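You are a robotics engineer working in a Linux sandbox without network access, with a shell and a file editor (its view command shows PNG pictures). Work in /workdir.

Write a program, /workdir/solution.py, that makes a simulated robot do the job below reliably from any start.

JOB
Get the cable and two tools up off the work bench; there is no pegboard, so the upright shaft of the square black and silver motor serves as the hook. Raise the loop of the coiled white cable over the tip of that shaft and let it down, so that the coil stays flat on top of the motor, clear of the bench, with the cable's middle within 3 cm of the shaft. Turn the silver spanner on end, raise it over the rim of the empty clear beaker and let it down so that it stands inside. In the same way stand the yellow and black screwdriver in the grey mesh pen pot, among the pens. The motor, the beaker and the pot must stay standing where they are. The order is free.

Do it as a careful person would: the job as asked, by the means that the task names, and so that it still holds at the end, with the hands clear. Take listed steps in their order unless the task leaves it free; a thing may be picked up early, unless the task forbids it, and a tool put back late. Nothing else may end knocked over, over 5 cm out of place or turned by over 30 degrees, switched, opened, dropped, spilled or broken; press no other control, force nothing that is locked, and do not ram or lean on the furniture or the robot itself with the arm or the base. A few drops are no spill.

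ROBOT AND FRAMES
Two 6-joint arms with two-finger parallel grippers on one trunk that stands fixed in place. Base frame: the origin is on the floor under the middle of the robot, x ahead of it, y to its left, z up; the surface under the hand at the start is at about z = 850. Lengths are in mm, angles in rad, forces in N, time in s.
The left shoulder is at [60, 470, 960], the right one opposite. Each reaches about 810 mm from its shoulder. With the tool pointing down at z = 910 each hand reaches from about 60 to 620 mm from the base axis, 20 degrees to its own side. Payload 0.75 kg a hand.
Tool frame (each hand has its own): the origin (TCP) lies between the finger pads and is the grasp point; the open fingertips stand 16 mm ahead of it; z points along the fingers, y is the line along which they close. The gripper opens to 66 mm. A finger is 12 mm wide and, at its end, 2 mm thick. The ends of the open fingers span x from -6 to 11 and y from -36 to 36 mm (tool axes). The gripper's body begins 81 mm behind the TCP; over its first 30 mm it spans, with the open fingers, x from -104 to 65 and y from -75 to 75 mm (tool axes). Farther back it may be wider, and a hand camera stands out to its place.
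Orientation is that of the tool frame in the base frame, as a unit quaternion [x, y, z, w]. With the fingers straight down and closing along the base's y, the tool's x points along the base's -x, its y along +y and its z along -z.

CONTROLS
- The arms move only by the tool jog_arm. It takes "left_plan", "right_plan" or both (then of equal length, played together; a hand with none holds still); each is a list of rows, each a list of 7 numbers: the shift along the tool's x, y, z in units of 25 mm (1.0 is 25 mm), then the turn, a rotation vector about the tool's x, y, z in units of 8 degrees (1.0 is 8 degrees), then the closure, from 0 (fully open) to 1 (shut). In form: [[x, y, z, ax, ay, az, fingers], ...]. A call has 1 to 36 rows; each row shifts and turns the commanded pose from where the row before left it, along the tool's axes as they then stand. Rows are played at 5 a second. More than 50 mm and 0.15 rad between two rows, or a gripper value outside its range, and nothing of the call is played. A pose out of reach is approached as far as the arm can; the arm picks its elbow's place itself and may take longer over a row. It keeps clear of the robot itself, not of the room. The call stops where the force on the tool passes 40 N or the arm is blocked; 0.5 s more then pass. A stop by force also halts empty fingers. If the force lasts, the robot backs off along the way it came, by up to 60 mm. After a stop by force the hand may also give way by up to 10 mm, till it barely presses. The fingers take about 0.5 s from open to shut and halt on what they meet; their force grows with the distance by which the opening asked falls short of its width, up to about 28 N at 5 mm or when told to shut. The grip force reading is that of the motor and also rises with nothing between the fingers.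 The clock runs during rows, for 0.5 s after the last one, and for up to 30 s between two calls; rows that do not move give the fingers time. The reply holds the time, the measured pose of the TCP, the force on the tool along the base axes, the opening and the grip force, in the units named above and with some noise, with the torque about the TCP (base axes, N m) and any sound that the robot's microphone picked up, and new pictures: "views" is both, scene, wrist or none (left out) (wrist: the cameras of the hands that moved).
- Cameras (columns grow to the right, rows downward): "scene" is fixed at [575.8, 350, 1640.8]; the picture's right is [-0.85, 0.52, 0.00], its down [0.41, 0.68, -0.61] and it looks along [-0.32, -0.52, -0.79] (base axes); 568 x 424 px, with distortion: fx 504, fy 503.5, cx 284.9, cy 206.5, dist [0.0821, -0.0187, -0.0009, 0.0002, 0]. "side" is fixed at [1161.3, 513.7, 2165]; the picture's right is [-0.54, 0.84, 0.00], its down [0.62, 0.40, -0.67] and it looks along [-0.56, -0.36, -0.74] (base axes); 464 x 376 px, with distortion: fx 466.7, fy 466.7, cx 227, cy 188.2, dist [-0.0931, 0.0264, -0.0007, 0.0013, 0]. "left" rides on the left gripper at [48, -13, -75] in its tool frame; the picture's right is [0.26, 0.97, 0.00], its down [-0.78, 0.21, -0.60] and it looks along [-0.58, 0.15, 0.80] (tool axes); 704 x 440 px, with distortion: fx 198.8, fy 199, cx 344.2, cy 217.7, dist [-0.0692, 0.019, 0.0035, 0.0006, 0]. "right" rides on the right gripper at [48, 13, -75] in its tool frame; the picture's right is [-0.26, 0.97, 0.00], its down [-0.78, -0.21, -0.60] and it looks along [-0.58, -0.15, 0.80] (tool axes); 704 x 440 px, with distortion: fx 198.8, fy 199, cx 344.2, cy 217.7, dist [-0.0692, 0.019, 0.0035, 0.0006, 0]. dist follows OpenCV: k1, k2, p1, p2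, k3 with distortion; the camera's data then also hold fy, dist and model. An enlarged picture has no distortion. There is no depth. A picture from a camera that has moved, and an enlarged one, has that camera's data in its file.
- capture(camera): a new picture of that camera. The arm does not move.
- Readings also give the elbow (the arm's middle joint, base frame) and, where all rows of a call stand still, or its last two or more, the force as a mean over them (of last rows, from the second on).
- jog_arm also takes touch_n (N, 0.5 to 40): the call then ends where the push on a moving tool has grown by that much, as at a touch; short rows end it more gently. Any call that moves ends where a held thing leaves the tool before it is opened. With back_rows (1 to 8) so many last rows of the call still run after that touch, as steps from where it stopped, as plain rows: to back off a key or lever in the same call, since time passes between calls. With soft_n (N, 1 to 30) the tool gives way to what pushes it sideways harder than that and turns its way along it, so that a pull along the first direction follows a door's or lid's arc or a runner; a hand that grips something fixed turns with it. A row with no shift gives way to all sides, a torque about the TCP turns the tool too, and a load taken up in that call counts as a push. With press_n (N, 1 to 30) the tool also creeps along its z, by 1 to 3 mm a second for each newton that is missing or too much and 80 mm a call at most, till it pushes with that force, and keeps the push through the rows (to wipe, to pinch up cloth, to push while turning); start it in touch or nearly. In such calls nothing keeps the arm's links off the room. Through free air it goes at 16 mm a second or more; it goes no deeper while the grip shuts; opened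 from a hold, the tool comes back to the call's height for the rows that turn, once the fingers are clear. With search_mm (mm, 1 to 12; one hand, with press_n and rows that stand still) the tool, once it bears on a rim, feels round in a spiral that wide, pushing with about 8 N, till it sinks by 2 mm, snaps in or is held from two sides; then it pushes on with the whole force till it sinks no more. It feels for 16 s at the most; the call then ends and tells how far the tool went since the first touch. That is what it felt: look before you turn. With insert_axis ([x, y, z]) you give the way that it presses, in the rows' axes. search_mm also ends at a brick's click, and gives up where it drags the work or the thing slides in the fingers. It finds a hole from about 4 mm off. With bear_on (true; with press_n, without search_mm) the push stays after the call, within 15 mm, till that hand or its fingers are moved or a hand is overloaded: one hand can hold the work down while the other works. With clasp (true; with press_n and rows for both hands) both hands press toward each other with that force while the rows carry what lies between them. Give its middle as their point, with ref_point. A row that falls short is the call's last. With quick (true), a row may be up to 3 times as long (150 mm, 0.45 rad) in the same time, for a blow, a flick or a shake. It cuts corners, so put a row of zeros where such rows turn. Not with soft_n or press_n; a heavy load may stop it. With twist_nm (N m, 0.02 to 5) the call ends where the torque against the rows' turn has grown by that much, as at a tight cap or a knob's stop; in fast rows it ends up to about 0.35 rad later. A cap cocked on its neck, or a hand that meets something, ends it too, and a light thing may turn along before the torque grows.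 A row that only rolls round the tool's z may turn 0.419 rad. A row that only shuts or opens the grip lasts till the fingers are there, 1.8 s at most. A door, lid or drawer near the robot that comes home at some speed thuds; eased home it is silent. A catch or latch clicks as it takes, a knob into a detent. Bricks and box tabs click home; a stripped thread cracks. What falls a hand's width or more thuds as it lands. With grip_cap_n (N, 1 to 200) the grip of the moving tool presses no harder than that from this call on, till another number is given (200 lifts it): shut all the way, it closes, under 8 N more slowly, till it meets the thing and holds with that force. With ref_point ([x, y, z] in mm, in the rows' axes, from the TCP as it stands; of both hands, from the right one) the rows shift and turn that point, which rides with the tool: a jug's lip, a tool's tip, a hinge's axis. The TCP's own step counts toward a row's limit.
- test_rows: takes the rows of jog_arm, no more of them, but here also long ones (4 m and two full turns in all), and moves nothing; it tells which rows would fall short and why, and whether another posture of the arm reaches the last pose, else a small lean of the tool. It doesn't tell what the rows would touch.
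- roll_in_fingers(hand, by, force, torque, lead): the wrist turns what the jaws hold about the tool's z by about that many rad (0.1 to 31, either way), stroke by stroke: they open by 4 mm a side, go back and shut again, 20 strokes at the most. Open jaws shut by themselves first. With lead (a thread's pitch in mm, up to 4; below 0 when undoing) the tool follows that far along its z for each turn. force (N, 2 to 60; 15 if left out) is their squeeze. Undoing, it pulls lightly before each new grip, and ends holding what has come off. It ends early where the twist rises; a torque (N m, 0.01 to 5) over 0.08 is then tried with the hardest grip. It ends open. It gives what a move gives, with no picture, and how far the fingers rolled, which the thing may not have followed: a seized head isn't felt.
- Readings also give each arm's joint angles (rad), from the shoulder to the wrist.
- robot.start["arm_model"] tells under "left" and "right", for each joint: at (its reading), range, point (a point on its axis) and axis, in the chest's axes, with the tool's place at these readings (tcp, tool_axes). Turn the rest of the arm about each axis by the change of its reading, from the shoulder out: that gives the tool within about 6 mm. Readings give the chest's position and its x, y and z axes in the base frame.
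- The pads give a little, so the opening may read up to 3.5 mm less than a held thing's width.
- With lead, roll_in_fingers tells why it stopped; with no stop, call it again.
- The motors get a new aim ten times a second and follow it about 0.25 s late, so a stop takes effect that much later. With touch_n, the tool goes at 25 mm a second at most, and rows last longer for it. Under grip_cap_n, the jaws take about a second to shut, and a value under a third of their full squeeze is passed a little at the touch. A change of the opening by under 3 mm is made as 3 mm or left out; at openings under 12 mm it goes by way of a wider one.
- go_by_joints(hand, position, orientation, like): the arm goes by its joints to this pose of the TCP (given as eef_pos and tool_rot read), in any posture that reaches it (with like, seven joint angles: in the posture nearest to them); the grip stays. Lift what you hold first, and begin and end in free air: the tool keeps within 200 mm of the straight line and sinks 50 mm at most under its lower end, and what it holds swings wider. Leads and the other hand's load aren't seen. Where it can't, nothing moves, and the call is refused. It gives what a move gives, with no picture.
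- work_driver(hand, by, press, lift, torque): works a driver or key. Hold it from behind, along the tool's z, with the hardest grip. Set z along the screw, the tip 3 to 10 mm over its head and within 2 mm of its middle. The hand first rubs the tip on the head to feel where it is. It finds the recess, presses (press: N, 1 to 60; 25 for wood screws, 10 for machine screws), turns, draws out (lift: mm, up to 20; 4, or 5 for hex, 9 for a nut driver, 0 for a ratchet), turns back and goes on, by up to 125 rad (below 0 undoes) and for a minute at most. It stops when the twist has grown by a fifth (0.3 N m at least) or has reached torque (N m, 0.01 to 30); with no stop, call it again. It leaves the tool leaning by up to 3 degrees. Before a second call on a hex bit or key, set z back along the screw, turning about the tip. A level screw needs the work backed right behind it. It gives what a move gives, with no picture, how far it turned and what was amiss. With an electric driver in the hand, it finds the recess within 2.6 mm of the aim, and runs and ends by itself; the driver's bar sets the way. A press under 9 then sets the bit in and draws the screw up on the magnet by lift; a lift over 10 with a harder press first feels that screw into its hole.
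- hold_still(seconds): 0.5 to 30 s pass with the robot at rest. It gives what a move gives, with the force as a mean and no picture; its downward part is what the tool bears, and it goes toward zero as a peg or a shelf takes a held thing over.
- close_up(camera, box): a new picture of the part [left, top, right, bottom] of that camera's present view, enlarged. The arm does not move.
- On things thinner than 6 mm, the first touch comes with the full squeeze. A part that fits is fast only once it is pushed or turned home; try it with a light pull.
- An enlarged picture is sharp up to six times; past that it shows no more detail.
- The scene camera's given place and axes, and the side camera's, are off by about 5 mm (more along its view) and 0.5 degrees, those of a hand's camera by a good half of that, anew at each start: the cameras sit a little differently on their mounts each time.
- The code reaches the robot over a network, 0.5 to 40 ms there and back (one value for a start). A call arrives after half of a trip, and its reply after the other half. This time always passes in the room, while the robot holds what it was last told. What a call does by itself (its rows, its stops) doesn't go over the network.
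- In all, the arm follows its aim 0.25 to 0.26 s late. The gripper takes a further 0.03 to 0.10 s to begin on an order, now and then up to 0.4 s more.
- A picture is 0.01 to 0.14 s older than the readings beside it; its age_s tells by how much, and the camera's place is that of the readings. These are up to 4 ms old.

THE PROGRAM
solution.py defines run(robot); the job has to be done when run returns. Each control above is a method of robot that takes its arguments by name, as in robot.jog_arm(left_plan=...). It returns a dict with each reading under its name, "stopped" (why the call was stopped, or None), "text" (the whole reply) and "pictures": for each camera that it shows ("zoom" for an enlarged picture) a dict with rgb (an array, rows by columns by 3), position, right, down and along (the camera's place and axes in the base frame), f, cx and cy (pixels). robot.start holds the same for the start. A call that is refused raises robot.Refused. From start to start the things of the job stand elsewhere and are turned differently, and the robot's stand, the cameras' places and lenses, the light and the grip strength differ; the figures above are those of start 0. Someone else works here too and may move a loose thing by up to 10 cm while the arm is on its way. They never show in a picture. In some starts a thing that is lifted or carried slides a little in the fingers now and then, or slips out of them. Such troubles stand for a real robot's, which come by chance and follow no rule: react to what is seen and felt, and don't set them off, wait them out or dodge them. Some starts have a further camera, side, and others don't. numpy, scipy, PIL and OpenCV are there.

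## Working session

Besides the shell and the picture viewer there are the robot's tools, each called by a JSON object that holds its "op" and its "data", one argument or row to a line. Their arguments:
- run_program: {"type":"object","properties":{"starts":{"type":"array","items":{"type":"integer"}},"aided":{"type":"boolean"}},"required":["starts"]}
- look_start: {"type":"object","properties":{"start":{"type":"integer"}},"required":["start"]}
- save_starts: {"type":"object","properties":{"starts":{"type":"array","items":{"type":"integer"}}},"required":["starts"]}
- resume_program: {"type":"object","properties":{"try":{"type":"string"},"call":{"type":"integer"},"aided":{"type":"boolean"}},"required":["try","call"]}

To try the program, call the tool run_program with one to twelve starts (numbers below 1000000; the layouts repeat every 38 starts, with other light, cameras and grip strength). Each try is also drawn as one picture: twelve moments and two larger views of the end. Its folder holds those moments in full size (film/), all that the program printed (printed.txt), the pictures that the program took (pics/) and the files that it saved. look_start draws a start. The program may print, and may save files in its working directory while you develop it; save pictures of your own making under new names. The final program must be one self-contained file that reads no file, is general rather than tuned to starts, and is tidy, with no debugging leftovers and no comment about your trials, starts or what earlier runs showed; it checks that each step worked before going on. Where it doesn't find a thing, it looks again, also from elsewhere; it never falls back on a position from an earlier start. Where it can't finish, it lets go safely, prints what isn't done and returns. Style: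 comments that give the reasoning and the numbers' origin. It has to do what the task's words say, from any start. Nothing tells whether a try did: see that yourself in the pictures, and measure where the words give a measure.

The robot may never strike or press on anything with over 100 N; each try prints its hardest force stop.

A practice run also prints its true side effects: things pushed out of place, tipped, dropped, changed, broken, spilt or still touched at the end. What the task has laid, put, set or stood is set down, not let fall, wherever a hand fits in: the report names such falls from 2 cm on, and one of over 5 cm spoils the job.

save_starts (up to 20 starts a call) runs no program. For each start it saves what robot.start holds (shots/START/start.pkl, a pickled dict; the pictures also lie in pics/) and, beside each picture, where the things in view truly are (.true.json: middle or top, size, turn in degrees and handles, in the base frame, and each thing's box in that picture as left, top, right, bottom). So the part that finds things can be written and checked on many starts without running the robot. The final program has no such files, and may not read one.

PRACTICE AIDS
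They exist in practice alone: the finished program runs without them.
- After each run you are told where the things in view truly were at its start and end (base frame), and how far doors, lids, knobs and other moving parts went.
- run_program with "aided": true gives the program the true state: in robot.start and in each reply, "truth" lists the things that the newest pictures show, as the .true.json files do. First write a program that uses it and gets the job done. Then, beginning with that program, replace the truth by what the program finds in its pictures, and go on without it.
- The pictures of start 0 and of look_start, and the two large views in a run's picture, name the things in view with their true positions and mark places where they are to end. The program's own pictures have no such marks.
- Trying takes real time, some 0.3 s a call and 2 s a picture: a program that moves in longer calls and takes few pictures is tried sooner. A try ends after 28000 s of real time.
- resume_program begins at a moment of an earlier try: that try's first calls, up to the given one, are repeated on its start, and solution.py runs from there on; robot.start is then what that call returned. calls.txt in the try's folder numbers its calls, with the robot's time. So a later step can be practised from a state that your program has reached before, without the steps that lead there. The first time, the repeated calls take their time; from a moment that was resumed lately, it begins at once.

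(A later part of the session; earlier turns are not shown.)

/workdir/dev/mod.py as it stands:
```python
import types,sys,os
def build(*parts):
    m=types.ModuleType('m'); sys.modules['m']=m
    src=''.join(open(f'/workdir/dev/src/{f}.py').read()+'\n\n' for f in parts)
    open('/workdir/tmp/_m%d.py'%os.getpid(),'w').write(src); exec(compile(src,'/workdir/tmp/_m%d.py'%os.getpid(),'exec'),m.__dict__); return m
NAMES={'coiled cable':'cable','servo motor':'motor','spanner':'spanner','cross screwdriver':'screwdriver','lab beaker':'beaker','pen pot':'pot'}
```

{"op": "run_program", "data": {
  "starts": [700,703,704,705,706,707,708,709],
  "aided": true
}}

```text
start 700: the program ran to its end; ended at 225 s after 129 calls; force stops 0; side effects: none; picture: runs/042_start700/film.png
truly, at the start (base frame, mm): coiled cable middle [414.0, -55.0, 857.0], turned -90.0 degrees; servo motor middle [509.0, -15.0, 897.0], turned -18.0 degrees; spanner middle [354.0, -214.0, 854.0], turned -76.0 degrees; beaker top [495.0, -218.0, 854.0], turned 69.0 degrees; cross screwdriver middle [312.0, 303.0, 865.0], turned 88.0 degrees; pen pot top [415.0, 110.0, 854.0], turned 152.0 degrees; ballpoint pen middle [391.0, 96.0, 924.0], turned 151.0 degrees; ballpoint pen middle [414.0, 138.0, 924.0], turned 152.0 degrees; ballpoint pen middle [440.0, 97.0, 924.0], turned 152.0 degrees; pen pot middle [415.0, 110.0, 899.0], turned 152.0 degrees; lab beaker middle [494.0, -220.0, 897.0], turned 69.0 degrees; wooden ball middle [533.0, 149.0, 879.0], turned -90.0 degrees; blue ball middle [533.0, 225.0, 882.0], turned -90.0 degrees; turntable switch middle [572.0, -180.0, 905.0], turned to -25.0 degrees (shut -25.0, open 25.0); red ball middle [533.0, 301.0, 884.0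], turned -90.0 degrees; ball tray middle [571.0, 225.0, 863.0], turned -90.0 degrees
truly, at the end (base frame, mm): coiled cable middle [508.0, -19.0, 927.0], turned -66.0 degrees; servo motor middle [511.0, -16.0, 897.0], turned -20.0 degrees; spanner middle [507.0, -231.0, 929.0], turned 138.0 degrees; cross screwdriver middle [423.0, 112.0, 944.0], turned 160.0 degrees; pen pot top [408.0, 115.0, 854.0], turned 150.0 degrees; ballpoint pen middle [410.0, 143.0, 924.0], turned 151.0 degrees; ballpoint pen middle [384.0, 102.0, 924.0], turned 150.0 degrees; hex key middle [341.0, -450.0, 853.0], turned -90.0 degrees; ballpoint pen middle [396.0, 99.0, 920.0], turned 151.0 degrees; pen pot middle [408.0, 115.0, 899.0], turned 150.0 degrees; lab beaker middle [494.0, -219.0, 897.0], turned 69.0 degrees; red ball middle [533.0, 301.0, 884.0], turned -90.0 degrees; blue ball middle [533.0, 225.0, 882.0], turned -90.0 degrees; speed dial middle [578.0, -330.0, 910.0], turned to -50.0 degrees (shut -50.0, open 50.0); wooden ball middle [533.0, 149.0, 879.0], turned -90.0 degrees; jar lid middle [340.0, 680.0, 949.0], turned -90.0 degrees
truly, parts that move: turntable switch turns from -25 (shut) to 25 (open) degrees: -25 at the start, -25 to -25 on the way, -25 at the end; speed dial turns from -50 (shut) to 50 (open) degrees: -50 at the start, -50 to -50 on the way, -50 at the end; reset button slides from 0 (shut) to 4 (open) mm: -0 at the start, -0 to -0 on the way, -0 at the end; roll timer switch turns from -25 (shut) to 25 (open) degrees: -25 at the start, -25 to -25 on the way, -25 at the end; turntable platter turns from 0 (shut) to 360 (open) degrees: 0 at the start, 0 to 0 on the way, 0 at the end; grey bench drawer slides from 0 (shut) to 330 (open) mm: 0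 at the start, 0 to 0 on the way, 0 at the end
The cable is in its place at the motor.
The spanner is in its place at the beaker.
The screwdriver is in its place at the pot.

start 703: the program ran to its end; ended at 269 s after 153 calls; force stops 0; side effects: none; picture: runs/042_start703/film.png
truly, at the start (base frame, mm): coiled cable middle [326.0, 82.0, 857.0], turned -90.0 degrees; servo motor middle [419.0, -61.0, 897.0], turned -139.0 degrees; spanner middle [264.0, -194.0, 854.0], turned -66.0 degrees; beaker top [413.0, -322.0, 854.0], turned -123.0 degrees; cross screwdriver middle [310.0, 224.0, 865.0], turned -27.0 degrees; pen pot top [449.0, 69.0, 854.0], turned 164.0 degrees; ballpoint pen middle [429.0, 50.0, 924.0], turned 164.0 degrees; ballpoint pen middle [442.0, 96.0, 924.0], turned 165.0 degrees; lab beaker middle [414.0, -321.0, 897.0], turned -123.0 degrees; ballpoint pen middle [476.0, 61.0, 924.0], turned 164.0 degrees; turntable switch middle [522.0, -230.0, 905.0], turned to -25.0 degrees (shut -25.0, open 25.0); pen pot middle [449.0, 69.0, 899.0], turned 164.0 degrees; speed dial middle [528.0, -380.0, 910.0], turned to -50.0 degrees (shut -50.0, open 50.0); wooden ball middle [552.0, 135.0, 879.0], turned -90.0 degrees; hex key middle [360.0, -464.0, 853.0], turned -90.0 degrees; blue ball middle [552.0, 211.0, 882.0], turned -90.0 degrees
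truly, at the end (base frame, mm): coiled cable middle [416.0, -66.0, 927.0], turned -97.0 degrees; servo motor middle [419.0, -61.0, 897.0], turned -139.0 degrees; spanner middle [430.0, -331.0, 929.0], turned 150.0 degrees; beaker top [413.0, -322.0, 854.0], turned -123.0 degrees; cross screwdriver middle [434.0, 66.0, 944.0], turned 15.0 degrees; pen pot top [449.0, 69.0, 854.0], turned 165.0 degrees; lab beaker middle [414.0, -321.0, 897.0], turned -123.0 degrees; hex key middle [360.0, -464.0, 853.0], turned -90.0 degrees; ballpoint pen middle [426.0, 82.0, 923.0], turned 162.0 degrees; jar lid middle [290.0, 630.0, 949.0], turned -90.0 degrees; ballpoint pen middle [431.0, 48.0, 924.0], turned 164.0 degrees; turntable switch middle [522.0, -230.0, 905.0], turned to -25.0 degrees (shut -25.0, open 25.0); speed dial middle [528.0, -380.0, 910.0], turned to -50.0 degrees (shut -50.0, open 50.0); pen pot middle [449.0, 69.0, 899.0], turned 165.0 degrees; bead jar middle [290.0, 630.0, 901.0], turned -90.0 degrees; ballpoint pen middle [474.0, 58.0, 924.0], turned 165.0 degrees
truly, parts that move: turntable switch turns from -25 (shut) to 25 (open) degrees: -25 at the start, -25 to -25 on the way, -25 at the end; speed dial turns from -50 (shut) to 50 (open) degrees: -50 at the start, -50 to -50 on the way, -50 at the end; reset button slides from 0 (shut) to 4 (open) mm: -0 at the start, -0 to -0 on the way, -0 at the end; roll timer switch turns from -25 (shut) to 25 (open) degrees: -25 at the start, -25 to -25 on the way, -25 at the end; grey bench drawer slides from 0 (shut) to 330 (open) mm: 0 at the start, 0 to 0 on the way, 0 at the end; turntable platter turns from 0 (shut) to 360 (open) degrees: 0 at the start, 0 to 0 on the way, 0 at the end; bench scale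 tare button slides from 0 (shut) to 2 (open) mm: -0 at the start, -0 to -0 on the way, -0 at the end
Setback: the right arm was stopped in row 7 (right hand): the held thing left the tool; the commanded pose is now the measured one.
The cable is in its place at the motor.
The spanner is in its place at the beaker.
The screwdriver is in its place at the pot.

start 704: the program ran to its end; ended at 403 s after 237 calls; force stops 1, the hardest at 40 N; side effects: none; picture: runs/042_start704/film.png
truly, at the start (base frame, mm): coiled cable middle [248.0, -17.0, 857.0], turned -90.0 degrees; servo motor middle [448.0, -68.0, 897.0], turned -83.0 degrees; spanner middle [287.0, -201.0, 854.0], turned 102.0 degrees; cross screwdriver middle [326.0, 207.0, 865.0], turned 20.0 degrees; pen pot top [387.0, 45.0, 854.0], turned -69.0 degrees; ballpoint pen middle [369.0, 23.0, 924.0], turned -69.0 degrees; ballpoint pen middle [377.0, 71.0, 924.0], turned -69.0 degrees; ballpoint pen middle [415.0, 40.0, 924.0], turned -70.0 degrees; pen pot middle [387.0, 45.0, 899.0], turned -69.0 degrees; lab beaker middle [424.0, -193.0, 897.0], turned -81.0 degrees; turntable switch middle [522.0, -180.0, 905.0], turned to -25.0 degrees (shut -25.0, open 25.0); wooden ball middle [499.0, 149.0, 879.0], turned -90.0 degrees; speed dial middle [528.0, -330.0, 910.0], turned to -50.0 degrees (shut -50.0, open 50.0); blue ball middle [499.0, 225.0, 882.0], turned -90.0 degrees; ball tray middle [537.0, 225.0, 863.0], turned -90.0 degrees; reset button middle [630.0, -65.0, 899.0], slid to -0.0 (shut 0.0, open 4.0)
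truly, at the end (base frame, mm): coiled cable middle [436.0, -68.0, 927.0], turned -179.0 degrees; servo motor middle [448.0, -68.0, 897.0], turned -83.0 degrees; spanner middle [435.0, -210.0, 929.0], turned 128.0 degrees; beaker top [424.0, -195.0, 854.0], turned -81.0 degrees; cross screwdriver middle [400.0, 56.0, 944.0], turned -178.0 degrees; pen pot top [387.0, 45.0, 854.0], turned -69.0 degrees; hex key middle [307.0, -450.0, 853.0], turned -90.0 degrees; touch meter switch middle [533.0, -472.0, 910.0], turned to 25.0 degrees (shut -25.0, open 25.0); zero button middle [529.0, -565.0, 909.0], slid to -0.0 (shut 0.0, open 4.0); speed dial middle [528.0, -330.0, 910.0], turned to -50.0 degrees (shut -50.0, open 50.0); ballpoint pen middle [377.0, 71.0, 924.0], turned -69.0 degrees; lab beaker middle [424.0, -194.0, 897.0], turned -81.0 degrees; ballpoint pen middle [369.0, 23.0, 924.0], turned -69.0 degrees; red ball middle [499.0, 301.0, 884.0], turned -90.0 degrees; ballpoint pen middle [414.0, 39.0, 924.0], turned -70.0 degrees; pen pot middle [387.0, 45.0, 899.0], turned -69.0 degrees
truly, parts that move: turntable switch turns from -25 (shut) to 25 (open) degrees: -25 at the start, -25 to -25 on the way, -25 at the end; speed dial turns from -50 (shut) to 50 (open) degrees: -50 at the start, -50 to -50 on the way, -50 at the end; reset button slides from 0 (shut) to 4 (open) mm: -0 at the start, -0 to -0 on the way, -0 at the end; roll timer switch turns from -25 (shut) to 25 (open) degrees: -25 at the start, -25 to -25 on the way, -25 at the end; touch meter switch turns from -25 (shut) to 25 (open) degrees: 25 at the start, 25 to 25 on the way, 25 at the end; zero button slides from 0 (shut) to 4 (open) mm: -0 at the start, -0 to -0 on the way, -0 at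 the end; grey bench drawer slides from 0 (shut) to 330 (open) mm: 0 at the start, 0 to 0 on the way, 0 at the end; turntable platter turns from 0 (shut) to 360 (open) degrees: 0 at the start, 0 to 0 on the way, 0 at the end
Setback: the cable could not be brought into place.
Setback: the screwdriver is no longer under the hand.
The cable is in its place at the motor.
The spanner is in its place at the beaker.
The screwdriver is in its place at the pot.

start 705: the program ran to its end; ended at 258 s after 128 calls; force stops 0; side effects: none; picture: runs/042_start705/film.png
truly, at the start (base frame, mm): coiled cable middle [262.0, -55.0, 857.0], turned -90.0 degrees; servo motor middle [379.0, -215.0, 897.0], turned 44.0 degrees; spanner middle [377.0, -284.0, 854.0], turned -180.0 degrees; cross screwdriver middle [409.0, 151.0, 865.0], turned 86.0 degrees; pen pot top [431.0, -20.0, 854.0], turned 67.0 degrees; ballpoint pen middle [414.0, 2.0, 924.0], turned 67.0 degrees; ballpoint pen middle [420.0, -46.0, 924.0], turned 67.0 degrees; ballpoint pen middle [459.0, -16.0, 924.0], turned 68.0 degrees; pen pot middle [431.0, -20.0, 899.0], turned 67.0 degrees; turntable switch middle [522.0, -280.0, 905.0], turned to -25.0 degrees (shut -25.0, open 25.0); speed dial middle [528.0, -430.0, 910.0], turned to -50.0 degrees (shut -50.0, open 50.0); lab beaker middle [460.0, -471.0, 897.0], turned 59.0 degrees; wooden ball middle [552.0, -12.0, 879.0], turned -90.0 degrees; blue ball middle [552.0, 64.0, 882.0], turned -90.0 degrees; red ball middle [552.0, 140.0, 884.0], turned -90.0 degrees; ball tray middle [590.0, 64.0, 863.0], turned -90.0 degrees
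truly, at the end (base frame, mm): coiled cable middle [381.0, -206.0, 927.0], turned 72.0 degrees; servo motor middle [379.0, -215.0, 897.0], turned 44.0 degrees; spanner middle [479.0, -463.0, 929.0], turned -158.0 degrees; beaker top [461.0, -469.0, 854.0], turned 59.0 degrees; cross screwdriver middle [432.0, -2.0, 942.0], turned -90.0 degrees; pen pot top [431.0, -20.0, 854.0], turned 67.0 degrees; jar lid middle [290.0, 580.0, 949.0], turned -90.0 degrees; bead jar middle [290.0, 580.0, 901.0], turned -90.0 degrees; ballpoint pen middle [420.0, -46.0, 924.0], turned 67.0 degrees; lab beaker middle [460.0, -470.0, 897.0], turned 59.0 degrees; turntable switch middle [522.0, -280.0, 905.0], turned to -25.0 degrees (shut -25.0, open 25.0); bench scale tare button middle [514.0, 345.0, 869.0], slid to -0.0 (shut 0.0, open 2.0); chequered calibration board middle [420.0, 580.0, 913.0], turned -90.0 degrees; speed dial middle [528.0, -430.0, 910.0], turned to -50.0 degrees (shut -50.0, open 50.0); ballpoint pen middle [414.0, 2.0, 924.0], turned 67.0 degrees; ballpoint pen middle [459.0, -17.0, 924.0], turned 68.0 degrees
truly, parts that move: turntable switch turns from -25 (shut) to 25 (open) degrees: -25 at the start, -25 to -25 on the way, -25 at the end; speed dial turns from -50 (shut) to 50 (open) degrees: -50 at the start, -50 to -50 on the way, -50 at the end; reset button slides from 0 (shut) to 4 (open) mm: -0 at the start, -0 to -0 on the way, -0 at the end; touch meter switch turns from -25 (shut) to 25 (open) degrees: 25 at the start, 25 to 25 on the way, 25 at the end; bench scale tare button slides from 0 (shut) to 2 (open) mm: -0 at the start, -0 to -0 on the way, -0 at the end; roll timer switch turns from -25 (shut) to 25 (open) degrees: -25 at the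 start, -25 to -25 on the way, -25 at the end; turntable platter turns from 0 (shut) to 360 (open) degrees: 0 at the start, 0 to 0 on the way, 0 at the end; zero button slides from 0 (shut) to 4 (open) mm: -0 at the start, -0 to -0 on the way, -0 at the end
The cable is in its place at the motor.
The spanner is in its place at the beaker.
The screwdriver is in its place at the pot.

start 706: the program ran to its end; ended at 239 s after 126 calls; force stops 0; side effects: none; picture: runs/042_start706/film.png
truly, at the start (base frame, mm): coiled cable middle [348.0, -60.0, 857.0], turned -90.0 degrees; servo motor middle [533.0, 21.0, 897.0], turned 82.0 degrees; spanner middle [281.0, -264.0, 854.0], turned 30.0 degrees; beaker top [475.0, -166.0, 854.0], turned 120.0 degrees; cross screwdriver middle [358.0, 333.0, 865.0], turned -89.0 degrees; ballpoint pen middle [330.0, 92.0, 924.0], turned -44.0 degrees; ballpoint pen middle [343.0, 45.0, 924.0], turned -44.0 degrees; ballpoint pen middle [377.0, 79.0, 924.0], turned -45.0 degrees; pen pot middle [350.0, 72.0, 899.0], turned -44.0 degrees; lab beaker middle [476.0, -168.0, 897.0], turned 120.0 degrees; turntable switch middle [522.0, -230.0, 905.0], turned to -25.0 degrees (shut -25.0, open 25.0); wooden ball middle [552.0, 143.0, 879.0], turned -90.0 degrees; blue ball middle [552.0, 219.0, 882.0], turned -90.0 degrees; red ball middle [552.0, 295.0, 884.0], turned -90.0 degrees; roll timer switch middle [623.0, -45.0, 900.0], turned to -25.0 degrees (shut -25.0, open 25.0); reset button middle [630.0, -115.0, 899.0], slid to -0.0 (shut 0.0, open 4.0)
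truly, at the end (base frame, mm): coiled cable middle [528.0, 17.0, 927.0], turned -176.0 degrees; servo motor middle [533.0, 21.0, 897.0], turned 82.0 degrees; spanner middle [491.0, -176.0, 929.0], turned 154.0 degrees; beaker top [475.0, -166.0, 854.0], turned 120.0 degrees; cross screwdriver middle [342.0, 89.0, 941.0], turned -80.0 degrees; pen pot top [350.0, 72.0, 854.0], turned -44.0 degrees; ballpoint pen middle [330.0, 91.0, 924.0], turned -45.0 degrees; ballpoint pen middle [377.0, 80.0, 924.0], turned -45.0 degrees; hex key middle [360.0, -456.0, 853.0], turned -90.0 degrees; ballpoint pen middle [340.0, 46.0, 924.0], turned -44.0 degrees; pen pot middle [350.0, 72.0, 899.0], turned -44.0 degrees; jar lid middle [290.0, 630.0, 949.0], turned -90.0 degrees; lab beaker middle [476.0, -167.0, 897.0], turned 120.0 degrees; turntable switch middle [522.0, -230.0, 905.0], turned to -25.0 degrees (shut -25.0, open 25.0); speed dial middle [528.0, -380.0, 910.0], turned to -50.0 degrees (shut -50.0, open 50.0); bead jar middle [290.0, 630.0, 901.0], turned -90.0 degrees
truly, parts that move: turntable switch turns from -25 (shut) to 25 (open) degrees: -25 at the start, -25 to -25 on the way, -25 at the end; roll timer switch turns from -25 (shut) to 25 (open) degrees: -25 at the start, -25 to -25 on the way, -25 at the end; reset button slides from 0 (shut) to 4 (open) mm: -0 at the start, -0 to -0 on the way, -0 at the end; speed dial turns from -50 (shut) to 50 (open) degrees: -50 at the start, -50 to -50 on the way, -50 at the end; turntable platter turns from 0 (shut) to 360 (open) degrees: 0 at the start, 0 to 0 on the way, 0 at the end; grey bench drawer slides from 0 (shut) to 330 (open) mm: 0 at the start, 0 to 0 on the way, 0 at the end; touch meter switch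 turns from -25 (shut) to 25 (open) degrees: 25 at the start, 25 to 25 on the way, 25 at the end; bench scale tare button slides from 0 (shut) to 2 (open) mm: -0 at the start, -0 to -0 on the way, -0 at the end
The cable is in its place at the motor.
The spanner is in its place at the beaker.
The screwdriver is in its place at the pot.

start 707: the program ran to its end; ended at 270 s after 140 calls; force stops 0; side effects: none; picture: runs/042_start707/film.png
truly, at the start (base frame, mm): coiled cable middle [319.0, 0.0, 857.0], turned -90.0 degrees; servo motor middle [416.0, -72.0, 897.0], turned 43.0 degrees; spanner middle [274.0, -292.0, 854.0], turned 111.0 degrees; beaker top [383.0, -344.0, 854.0], turned 93.0 degrees; cross screwdriver middle [308.0, 333.0, 865.0], turned -107.0 degrees; pen pot top [426.0, 207.0, 854.0], turned 121.0 degrees; ballpoint pen middle [398.0, 207.0, 924.0], turned 120.0 degrees; ballpoint pen middle [440.0, 183.0, 924.0], turned 121.0 degrees; ballpoint pen middle [440.0, 231.0, 924.0], turned 121.0 degrees; pen pot middle [426.0, 207.0, 899.0], turned 121.0 degrees; lab beaker middle [383.0, -346.0, 897.0], turned 93.0 degrees; turntable switch middle [522.0, -230.0, 905.0], turned to -25.0 degrees (shut -25.0, open 25.0); wooden ball middle [552.0, 145.0, 879.0], turned -90.0 degrees; speed dial middle [528.0, -380.0, 910.0], turned to -50.0 degrees (shut -50.0, open 50.0); blue ball middle [552.0, 221.0, 882.0], turned -90.0 degrees; hex key middle [360.0, -454.0, 853.0], turned -90.0 degrees
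truly, at the end (base frame, mm): coiled cable middle [416.0, -80.0, 927.0], turned -84.0 degrees; servo motor middle [416.0, -72.0, 897.0], turned 43.0 degrees; spanner middle [391.0, -362.0, 929.0], turned -60.0 degrees; beaker top [383.0, -344.0, 854.0], turned 93.0 degrees; cross screwdriver middle [411.0, 212.0, 940.0], turned -23.0 degrees; pen pot top [429.0, 204.0, 854.0], turned 120.0 degrees; lab beaker middle [383.0, -346.0, 897.0], turned 93.0 degrees; ballpoint pen middle [408.0, 201.0, 921.0], turned 147.0 degrees; ballpoint pen middle [443.0, 228.0, 924.0], turned 121.0 degrees; ballpoint pen middle [443.0, 180.0, 924.0], turned 120.0 degrees; pen pot middle [429.0, 204.0, 899.0], turned 120.0 degrees; hex key middle [360.0, -454.0, 853.0], turned -90.0 degrees; jar lid middle [290.0, 630.0, 949.0], turned -90.0 degrees; turntable switch middle [522.0, -230.0, 905.0], turned to -25.0 degrees (shut -25.0, open 25.0); speed dial middle [528.0, -380.0, 910.0], turned to -50.0 degrees (shut -50.0, open 50.0); bead jar middle [290.0, 630.0, 901.0], turned -90.0 degrees
truly, parts that move: turntable switch turns from -25 (shut) to 25 (open) degrees: -25 at the start, -25 to -25 on the way, -25 at the end; speed dial turns from -50 (shut) to 50 (open) degrees: -50 at the start, -50 to -50 on the way, -50 at the end; reset button slides from 0 (shut) to 4 (open) mm: -0 at the start, -0 to -0 on the way, -0 at the end; roll timer switch turns from -25 (shut) to 25 (open) degrees: -25 at the start, -25 to -25 on the way, -25 at the end; grey bench drawer slides from 0 (shut) to 330 (open) mm: 0 at the start, 0 to 0 on the way, 0 at the end; bench scale tare button slides from 0 (shut) to 2 (open) mm: -0 at the start, -0 to -0 on the way, -0 at the end; touch meter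 switch turns from -25 (shut) to 25 (open) degrees: 25 at the start, 25 to 25 on the way, 25 at the end; turntable platter turns from 0 (shut) to 360 (open) degrees: 0 at the start, 0 to 0 on the way, 0 at the end
The cable is in its place at the motor.
The spanner is in its place at the beaker.
The screwdriver is in its place at the pot.

start 708: the program ran to its end; ended at 273 s after 151 calls; force stops 1, the hardest at 44 N; side effects: none; picture: runs/042_start708/film.png
truly, at the start (base frame, mm): coiled cable middle [250.0, 32.0, 857.0], turned -90.0 degrees; servo motor middle [338.0, -103.0, 897.0], turned -137.0 degrees; spanner middle [306.0, -260.0, 854.0], turned 94.0 degrees; beaker top [410.0, -289.0, 854.0], turned 101.0 degrees; cross screwdriver middle [412.0, 196.0, 865.0], turned -91.0 degrees; pen pot top [367.0, 32.0, 854.0], turned 169.0 degrees; ballpoint pen middle [358.0, 58.0, 924.0], turned 169.0 degrees; ballpoint pen middle [348.0, 11.0, 924.0], turned 168.0 degrees; ballpoint pen middle [395.0, 26.0, 924.0], turned 169.0 degrees; pen pot middle [367.0, 32.0, 899.0], turned 169.0 degrees; lab beaker middle [410.0, -291.0, 897.0], turned 101.0 degrees; turntable switch middle [522.0, -230.0, 905.0], turned to -25.0 degrees (shut -25.0, open 25.0); blue ball middle [552.0, 124.0, 882.0], turned -90.0 degrees; wooden ball middle [552.0, 48.0, 879.0], turned -90.0 degrees; red ball middle [552.0, 200.0, 884.0], turned -90.0 degrees; speed dial middle [528.0, -380.0, 910.0], turned to -50.0 degrees (shut -50.0, open 50.0)
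truly, at the end (base frame, mm): coiled cable middle [346.0, -111.0, 927.0], turned -29.0 degrees; servo motor middle [338.0, -103.0, 897.0], turned -137.0 degrees; spanner middle [428.0, -290.0, 929.0], turned 175.0 degrees; beaker top [410.0, -289.0, 854.0], turned 100.0 degrees; cross screwdriver middle [367.0, 14.0, 943.0], turned 87.0 degrees; pen pot top [367.0, 32.0, 854.0], turned 169.0 degrees; lab beaker middle [410.0, -291.0, 897.0], turned 100.0 degrees; ballpoint pen middle [358.0, 59.0, 924.0], turned 169.0 degrees; jar lid middle [290.0, 630.0, 949.0], turned -90.0 degrees; ballpoint pen middle [348.0, 11.0, 924.0], turned 168.0 degrees; ballpoint pen middle [395.0, 26.0, 924.0], turned 169.0 degrees; pen pot middle [367.0, 32.0, 899.0], turned 169.0 degrees; turntable switch middle [522.0, -230.0, 905.0], turned to -25.0 degrees (shut -25.0, open 25.0); bead jar middle [290.0, 630.0, 901.0], turned -90.0 degrees; speed dial middle [528.0, -380.0, 910.0], turned to -50.0 degrees (shut -50.0, open 50.0); bench scale tare button middle [514.0, 395.0, 869.0], slid to -0.0 (shut 0.0, open 2.0)
truly, parts that move: turntable switch turns from -25 (shut) to 25 (open) degrees: -25 at the start, -25 to -25 on the way, -25 at the end; speed dial turns from -50 (shut) to 50 (open) degrees: -50 at the start, -50 to -50 on the way, -50 at the end; reset button slides from 0 (shut) to 4 (open) mm: -0 at the start, -0 to -0 on the way, -0 at the end; roll timer switch turns from -25 (shut) to 25 (open) degrees: -25 at the start, -25 to -25 on the way, -25 at the end; grey bench drawer slides from 0 (shut) to 330 (open) mm: 0 at the start, 0 to 0 on the way, 0 at the end; bench scale tare button slides from 0 (shut) to 2 (open) mm: -0 at the start, -0 to -0 on the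 way, -0 at the end; touch meter switch turns from -25 (shut) to 25 (open) degrees: 25 at the start, 25 to 25 on the way, 25 at the end; zero button slides from 0 (shut) to 4 (open) mm: -0 at the start, -0 to -0 on the way, -0 at the end
Setback: the spanner is no longer under the hand.
The cable is in its place at the motor.
The spanner is in its place at the beaker.
The screwdriver is in its place at the pot.

start 709: the program ran to its end; ended at 288 s after 159 calls; force stops 0; side effects: none; picture: runs/042_start709/film.png
truly, at the start (base frame, mm): coiled cable middle [266.0, -166.0, 857.0], turned -90.0 degrees; servo motor middle [367.0, -128.0, 897.0], turned 107.0 degrees; spanner middle [290.0, -353.0, 854.0], turned -152.0 degrees; beaker top [358.0, -223.0, 854.0], turned 102.0 degrees; cross screwdriver middle [345.0, 195.0, 865.0], turned -83.0 degrees; pen pot top [514.0, -52.0, 854.0], turned -92.0 degrees; touch meter switch middle [533.0, -472.0, 910.0], turned to 25.0 degrees (shut -25.0, open 25.0); speed dial middle [528.0, -330.0, 910.0], turned to -50.0 degrees (shut -50.0, open 50.0); ballpoint pen middle [489.0, -66.0, 924.0], turned -91.0 degrees; ballpoint pen middle [515.0, -24.0, 924.0], turned -92.0 degrees; lab beaker middle [358.0, -225.0, 897.0], turned 102.0 degrees; hex key middle [360.0, -524.0, 853.0], turned -90.0 degrees; zero button middle [529.0, -565.0, 909.0], slid to -0.0 (shut 0.0, open 4.0); pen pot middle [514.0, -52.0, 899.0], turned -92.0 degrees; ballpoint pen middle [538.0, -67.0, 924.0], turned -92.0 degrees; wooden ball middle [552.0, 75.0, 879.0], turned -90.0 degrees
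truly, at the end (base frame, mm): coiled cable middle [374.0, -128.0, 927.0], turned 4.0 degrees; servo motor middle [367.0, -128.0, 897.0], turned 107.0 degrees; spanner middle [373.0, -234.0, 929.0], turned 146.0 degrees; cross screwdriver middle [483.0, -37.0, 951.0], turned -9.0 degrees; pen pot top [515.0, -53.0, 854.0], turned -92.0 degrees; lab beaker middle [358.0, -225.0, 897.0], turned 102.0 degrees; hex key middle [360.0, -524.0, 853.0], turned -90.0 degrees; speed dial middle [528.0, -330.0, 910.0], turned to -50.0 degrees (shut -50.0, open 50.0); turntable switch middle [522.0, -180.0, 905.0], turned to -25.0 degrees (shut -25.0, open 25.0); jar lid middle [290.0, 680.0, 949.0], turned -90.0 degrees; ballpoint pen middle [491.0, -67.0, 924.0], turned -91.0 degrees; bench scale tare button middle [514.0, 445.0, 869.0], slid to -0.0 (shut 0.0, open 2.0); touch meter switch middle [533.0, -472.0, 910.0], turned to 25.0 degrees (shut -25.0, open 25.0); red ball middle [552.0, 227.0, 884.0], turned -90.0 degrees
truly, parts that move: touch meter switch turns from -25 (shut) to 25 (open) degrees: 25 at the start, 25 to 25 on the way, 25 at the end; speed dial turns from -50 (shut) to 50 (open) degrees: -50 at the start, -50 to -50 on the way, -50 at the end; zero button slides from 0 (shut) to 4 (open) mm: -0 at the start, -0 to -0 on the way, -0 at the end; turntable switch turns from -25 (shut) to 25 (open) degrees: -25 at the start, -25 to -25 on the way, -25 at the end; touch meter cup slides from -1 (shut) to 6 (open) mm: 0 at the start, 0 to 0 on the way, 0 at the end; turntable platter turns from 0 (shut) to 360 (open) degrees: 0 at the start, 0 to 0 on the way, 0 at the end; bench scale tare button slides from 0 (shut) to 2 (open) mm: -0 at the start,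 -0 to -0 on the way, -0 at the end; reset button slides from 0 (shut) to 4 (open) mm: -0 at the start, -0 to -0 on the way, -0 at the end
Setback: the right arm was stopped in row 7 (right hand): the held thing left the tool; the commanded pose is now the measured one.
The cable is in its place at the motor.
The spanner is in its place at the beaker.
The screwdriver is in its place at the pot.
```

View /workdir/runs/042_start709/film.png

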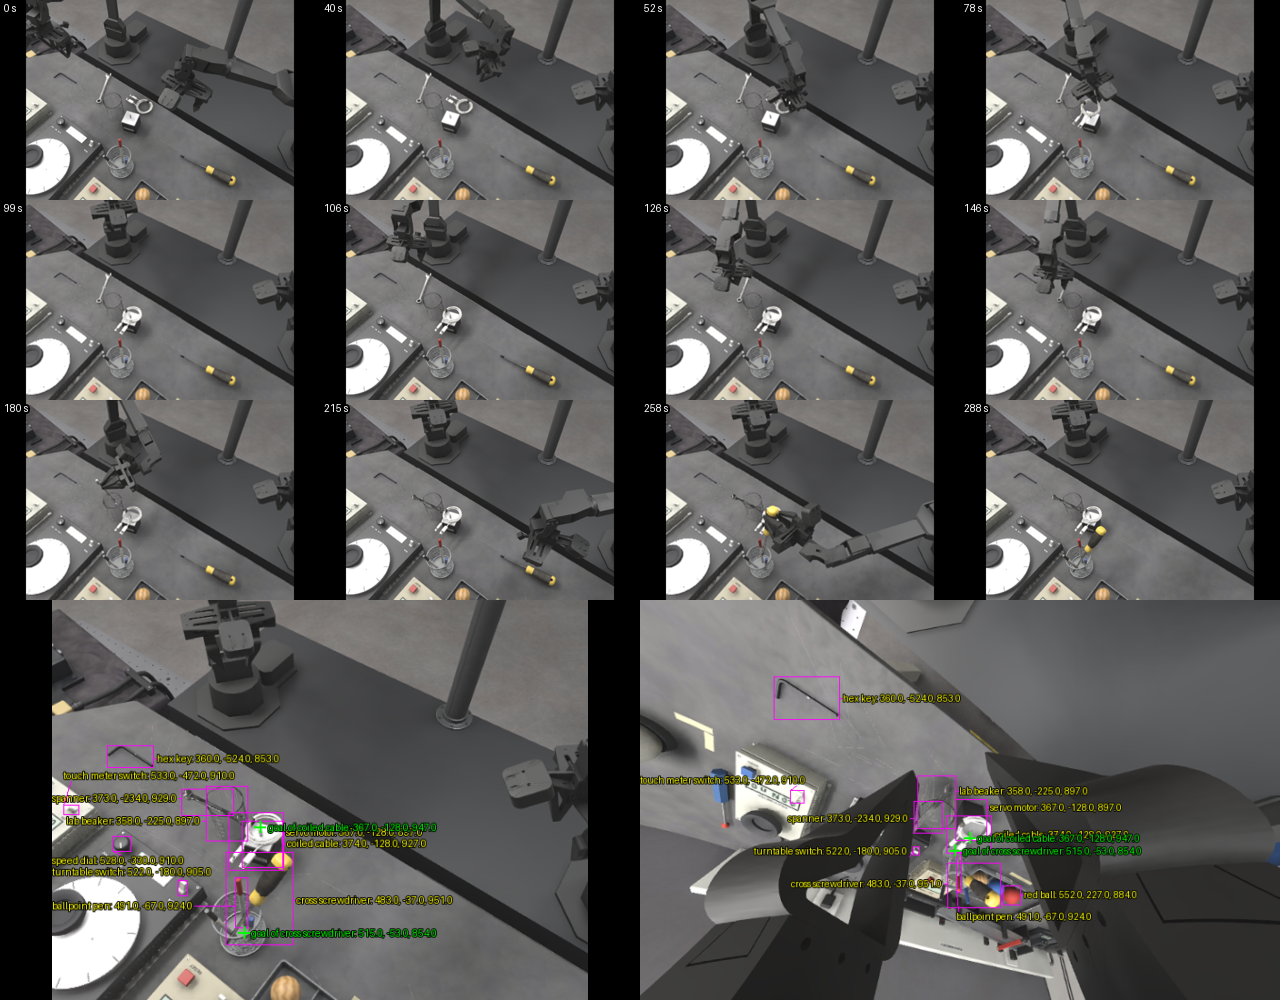

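```bash
cd /workdir/dev; python lg.py 042_start709 105 200 | cut -c1-220 | tail -62; echo; python lg.py 042_start704 0 110 q | cut -c1-220 | head -50
```

```text
119 capture scene
120 capture side
121 capture left
     # lookout screwdriver True <346 201 865 az-80 el0> [[0.96 <336 182 865 az-82 el0>] [0.77 <338 180 865 az-85 el0>] [0.52 <338 205 865 az87 el0>]] P <346 201 1025 az-80 el0>  TRUE [345 195 865] -83
122 t219 l 3  d67 c0.06 [328.4 247.8 978.6] w 62.2 F [ 13.1 -11.7   2.3] 
123 t219 l 1  d9 c0.06 [325.7 252.6 985.9] w 62.2 F [ 12.1 -11.8   2.6] 
124 t221 l 6  d70 c0.06 [326.8 252.  927.6] w 62.2 F [ 1.8 -1.5  7.5] 
125 t222 l 1  d12 c0.06 [325.8 252.8 915.1] w 62.2 F [ 0.8 -0.4  6.2] 
126 capture left
     # hover screwdriver 0.64 0.41 <346 201 865 az-82 el0> <350 212 865 az-82 el0> P <336 272 915 az-82 el0> 0.64  TRUE [345 195 865] -83
127 t223 l 3  d31 c0.06 [330.9 260.7 886.8] w 62.2 F [ 1.3 -2.5  8.2] 
128 t224 l 1  d3 c0.06 [330.5 263.3 884.5] w 62.2 F [ 1.6 -2.8  6.9] 
129 t228 l 16 P d0 c0.06 [330.4 263.9 867.9] w 62.2 F [ 1.  -0.7  7.4] 
130 t229 l 6 P d0 c0.06 [330.7 263.8 867.5] w 62.2 F [-0.8 -0.1  6.5] 
     # down screwdriver 1.50 <336 271 866 az-82 el0> <336 272 868 az-82 el0>  TRUE [345 195 865] -83
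131 capture left
     # hover screwdriver 0.43 0.27 <346 201 865 az-82 el0> <346 203 865 az-82 el0> P <336 272 866 az-82 el0> 0.43  TRUE [345 195 865] -83
132 t232 l 6 P d0 c1.00 [330.6 264.  867.2] w 31.1 F [-2.5  0.7  8. ] 
     # shut screwdriver 31.10 <335 270 866 az-82 el0>  TRUE [345 195 865] -81
133 t235 l 11  d130 c1.00 [327.7 267.6 979.6] w 30.7 F [  0.4   1.8 -11. ] 
134 t243 l 36  d236 c1.00 [ 356.3   95.1 1218.5] w 30.7 F [-12.6  10.4 -12.1] 
135 t250 l 31  d120 c1.00 [ 450.1  -33.8 1187.1] w 29.2 F [-10.2  11.1  -2.5] 
136 t251 l 2  d13 c1.00 [ 448.2  -38.6 1178.9] w 29.2 F [ 4.3 -0.7  5.9] 
137 close_up scene [53, 154, 298, 424]
138 close_up side [172, 173, 267, 304]
     # hand screwdriver 0.51 [  6 -20   8] 2 [P P] False <448 -39 1179 az15 el-68>  TRUE [ 465  -35 1103] 24
     # sight screwdriver 0.98 1.29 2 <480 -56 1121 az2 el-68> <473 -37 1114 az22 el-68> <513 -51 850 az92 el0> [P P] False <454 -59 1187 az15 el-68>  TRUE [ 465  -35 1103] 24
139 t254 l 3  d13 c1.00 [ 447.2  -29.9 1169.2] w 29.2 F [ 5.3 -6.8  4. ] 
140 t254 l 1  d7 c1.00 [ 447.4  -27.9 1168.9] w 29.2 F [ 5.1 -6.5  1.1] 
141 t258 l 16 P d0 c1.00 [ 453.9  -26.5 1133.6] w 29.2 F [ 2.9 -3.8  5.7] 
142 t262 l 16 P d0 c1.00 [ 463.8  -27.5 1084.4] w 29.2 F [ 1.5 -2.7  5.2] 
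143 t266 l 16 P d0 c1.00 [ 473.   -28.3 1033.7] w 29.2 F [-4.9  2.5  3.9] 
144 t269 l 14 P d0 c1.00 [ 475.6  -28.2 1024.8] w 29.2 F [-12.9   8.3   7.3] 
145 t271 l 8 P d0 c1.00 [ 475.7  -28.3 1024.8] w 29.2 F [-10.3   6.8   7.5] 
     # lowered screwdriver 7.40 <484 -48 1025 az-3 el-68> <482 -48 1033 az-6 el-68>  TRUE [488 -38 950] 1
146 close_up scene [53, 154, 298, 424]
147 close_up side [172, 173, 267, 304]
     # sight screwdriver 0.95 1.59 2 <502 -37 950 az0 el-69> <493 -39 971 az0 el-60> <513 -51 850 az92 el0> [P P] True <482 -48 1025 az-6 el-68>  TRUE [488 -38 950] 1
148 t273 l 3  d15 c0.03 [ 476.1  -28.5 1016.8] w 64.4 F [-12.1   8.4  -1.6] 
149 t277 l 16  d47 c0.03 [ 459.    11.  1017.2] w 64.4 F [ 18.3 -14.   -6. ] 
150 t279 l 8  d90 c0.03 [ 459.1   10.4 1101.5] w 64.4 F [-0.9  0.5 -9.2] 
151 t285 l 25  d282 c0.03 [ 191.   304.2 1156.3] w 64.4 F [ 5.3 -3.9  7.7] 
152 t286 l 3  d27 c0.03 [ 190.9  304.4 1133.3] w 64.4 F [-1.1 -1.2  8.6] 
153 t287 l 1  d5 c0.03 [ 193.6  301.7 1130.3] w 64.4 F [-1.5 -1.8  8. ] 
154 close_up scene [127, 171, 311, 346]
     # standing motor [[0.63 <370 -128 850 az10 el0>]] 1.00  TRUE [ 367 -128  897] 107
155 close_up side [165, 175, 255, 260]
     # standing motor [[0.74 <366 -121 850 az18 el0>]] 1.00  TRUE [ 367 -128  897] 107
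     # in place cable 0.76  TRUE [ 374 -128  927] 4
156 close_up scene [77, 69, 270, 312]
     # standing beaker [[0.56 <361 -224 850 az0 el0>]] 1.00  TRUE [ 358 -225  897] 102
157 close_up side [141, 136, 229, 251]
     # standing beaker [[0.63 <357 -215 850 az0 el0>]] 1.00  TRUE [ 358 -225  897] 102
     # in place spanner 0.92  TRUE [ 373 -234  929] 146
158 close_up scene [53, 154, 298, 424]
     # standing pot [[0.57 <516 -55 850 az90 el0>]] 1.00  TRUE [515 -53 899] -92
159 close_up side [172, 173, 267, 304]
     # standing pot [[0.63 <512 -47 850 az90 el0>]] 1.00  TRUE [515 -53 899] -92
     # in place screwdriver 0.97  TRUE [483 -37 951] -9
     # print The cable is in its place at the motor. 
     # print The spanner is in its place at the beaker. 
     # print The screwdriver is in its place at the pot. 

     # lookout cable True <248 5 856 az-88 el0> [[0.95 <267 -5 856 az-85 el0>] [0.87 <263 -6 856 az-81 el0>] [0.74 <273 -4 856 az-93 el0>]] P <247 6 1029 az-119 el0>  TRUE [248 -17 857] -90
     # hover cable 0.90 0.94 <248 5 856 az-85 el0> <236 10 856 az-82 el0> P <221 19 923 az-115 el-1> 0.90  TRUE [248 -17 857] -90
     # down cable -3.60 <221 18 866 az-112 el0> <221 18 862 az-112 el0>  TRUE [248 -17 857] -90
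     # hover cable 0.75 0.78 <248 5 856 az-82 el0> <240 10 856 az-78 el0> P <221 18 866 az-112 el0> 0.74  TRUE [248 -17 857] -90
     # down cable 0.60 <220 16 866 az-108 el0> <221 22 867 az-108 el-2>  TRUE [248 -17 857] -90
     # hover cable 0.69 0.72 <248 5 856 az-78 el0> <253 6 856 az-82 el0> P <221 22 866 az-108 el-2> 0.69  TRUE [248 -17 857] -90
     # shut cable 12.50 <217 21 866 az-108 el-2>  TRUE [242 -19 857] -95
     # sight cable 0.55 0.72 1 <440 -68 976 az-15 el0> <440 -74 976 az-29 el-3> <449 -68 850 az5 el0> [P] False <418 -89 986 az-45 el0>  TRUE [457 -83 979] -28
     # below cable 0.56 [-2.3  4.5 -2. ] P  TRUE [457 -83 977] -28
     # sight cable 0.56 0.89 1 <436 -66 972 az-14 el0> <438 -70 972 az-14 el4> <449 -68 850 az5 el0> [P] False <415 -86 982 az-29 el3>  TRUE [457 -75 977] -13
     # below cable 0.50 [ 2.9 -1.1 14. ] P  TRUE [457 -75 977] -13
     # sight cable 0.52 0.83 1 <436 -69 971 az0 el0> <437 -69 971 az1 el2> <449 -68 850 az5 el0> [P] False <421 -94 985 az-14 el0>  TRUE [451 -69 962] 3
     # below cable 0.52 [-5.4  2.5 -8. ] P  TRUE [452 -69 962] 3
     # sight cable 0.27 0.83 1 <457 -59 977 az-135 el-9> <470 -63 977 az-134 el-8> <449 -68 850 az5 el0> [P] False <448 -32 994 az-151 el-11>  TRUE [452 -74 974] -135
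     # sight cable 0.44 0.78 1 <449 -58 975 az-106 el-8> <460 -58 975 az-106 el-14> <449 -68 850 az5 el0> [P] False <428 -39 991 az-122 el-10>  TRUE [451 -76 973] -106
     # below cable 0.34 [-1.9  3.7  2. ] P  TRUE [451 -76 972] -106
     # sight cable 0.63 0.67 1 <459 -70 971 az152 el0> <466 -75 971 az153 el8> <449 -68 850 az5 el0> [P] False <485 -55 988 az137 el6>  TRUE [444 -69 977] 155
     # below cable 0.43 [-2.6  3.   0. ] P  TRUE [444 -69 976] 155
     # sight cable 0.33 0.67 1 <460 -65 976 az-166 el-8> <472 -70 976 az-165 el-13> <449 -68 850 az5 el0> [P] False <468 -38 992 az177 el-13>  TRUE [440 -73 969] -165
     # below cable 0.52 [ -9.8   4.  -10. ] P  TRUE [440 -73 968] -165
     # sight cable 0.54 0.67 1 <448 -79 973 az76 el0> <450 -77 973 az81 el4> <449 -68 850 az5 el0> [P] False <467 -101 988 az60 el0>  TRUE [441 -63 985] 78
     # below cable 0.48 [-14.4  -3.5  16. ] P  TRUE [441 -63 985] 78
     # sight cable 0.29 0.67 1 <460 -63 972 az-161 el-8> <475 -67 972 az-171 el-22> <449 -68 850 az5 el0> [P] False <465 -35 988 az177 el-12>  TRUE [447 -68 959] -165
     # sight cable 0.45 0.72 1 <448 -56 977 az-100 el-9> <455 -52 977 az-99 el-14> <449 -68 850 az5 el0> [P] False <426 -37 994 az-121 el-13>  TRUE [449 -70 967] -106
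     # below cable 0.32 [-4.1  3.5 -2. ] P  TRUE [449 -70 967] -106
     # print Setback: the cable could not be brought into place. 
     # lookout cable True <243 5 856 az-92 el0> [[0.96 <262 -2 856 az-89 el0>] [0.85 <258 -3 856 az-84 el0>] [0.82 <268 -1 856 az-95 el0>]] P <222 -27 1028 az-122 el-11>  TRUE [242 -17 857] -94
     # hover cable 0.85 0.89 <243 5 856 az-89 el0> <227 -3 856 az-88 el0> P <270 -10 917 az-119 el-12> 0.85  TRUE [242 -17 857] -94
     # down cable 7.39 <269 -10 867 az-118 el-11> <270 -9 874 az-118 el-12>  TRUE [242 -15 857] -94
     # hover cable 0.48 0.61 <243 5 856 az-88 el0> <232 9 856 az-86 el0> P <270 -9 867 az-118 el-12> 0.47  TRUE [242 -15 857] -94
     # down cable -9.50 <269 -9 867 az-116 el-11> <271 -4 858 az-116 el-14>  TRUE [239 -20 857] -95
     # hover cable 0.69 0.67 <243 5 856 az-86 el0> <242 6 856 az-87 el0> P <271 -4 867 az-116 el-14> 0.69  TRUE [239 -20 857] -95
     # shut cable 9.00 <272 -4 867 az-115 el-14>  TRUE [241 -25 861] -88
     # sight cable 0.31 0.61 1 <460 -70 976 az179 el0> <458 -78 976 az179 el-3> <449 -68 850 az5 el0> [P] False <444 -95 987 az149 el-12>  TRUE [437 -75 978] -178
```

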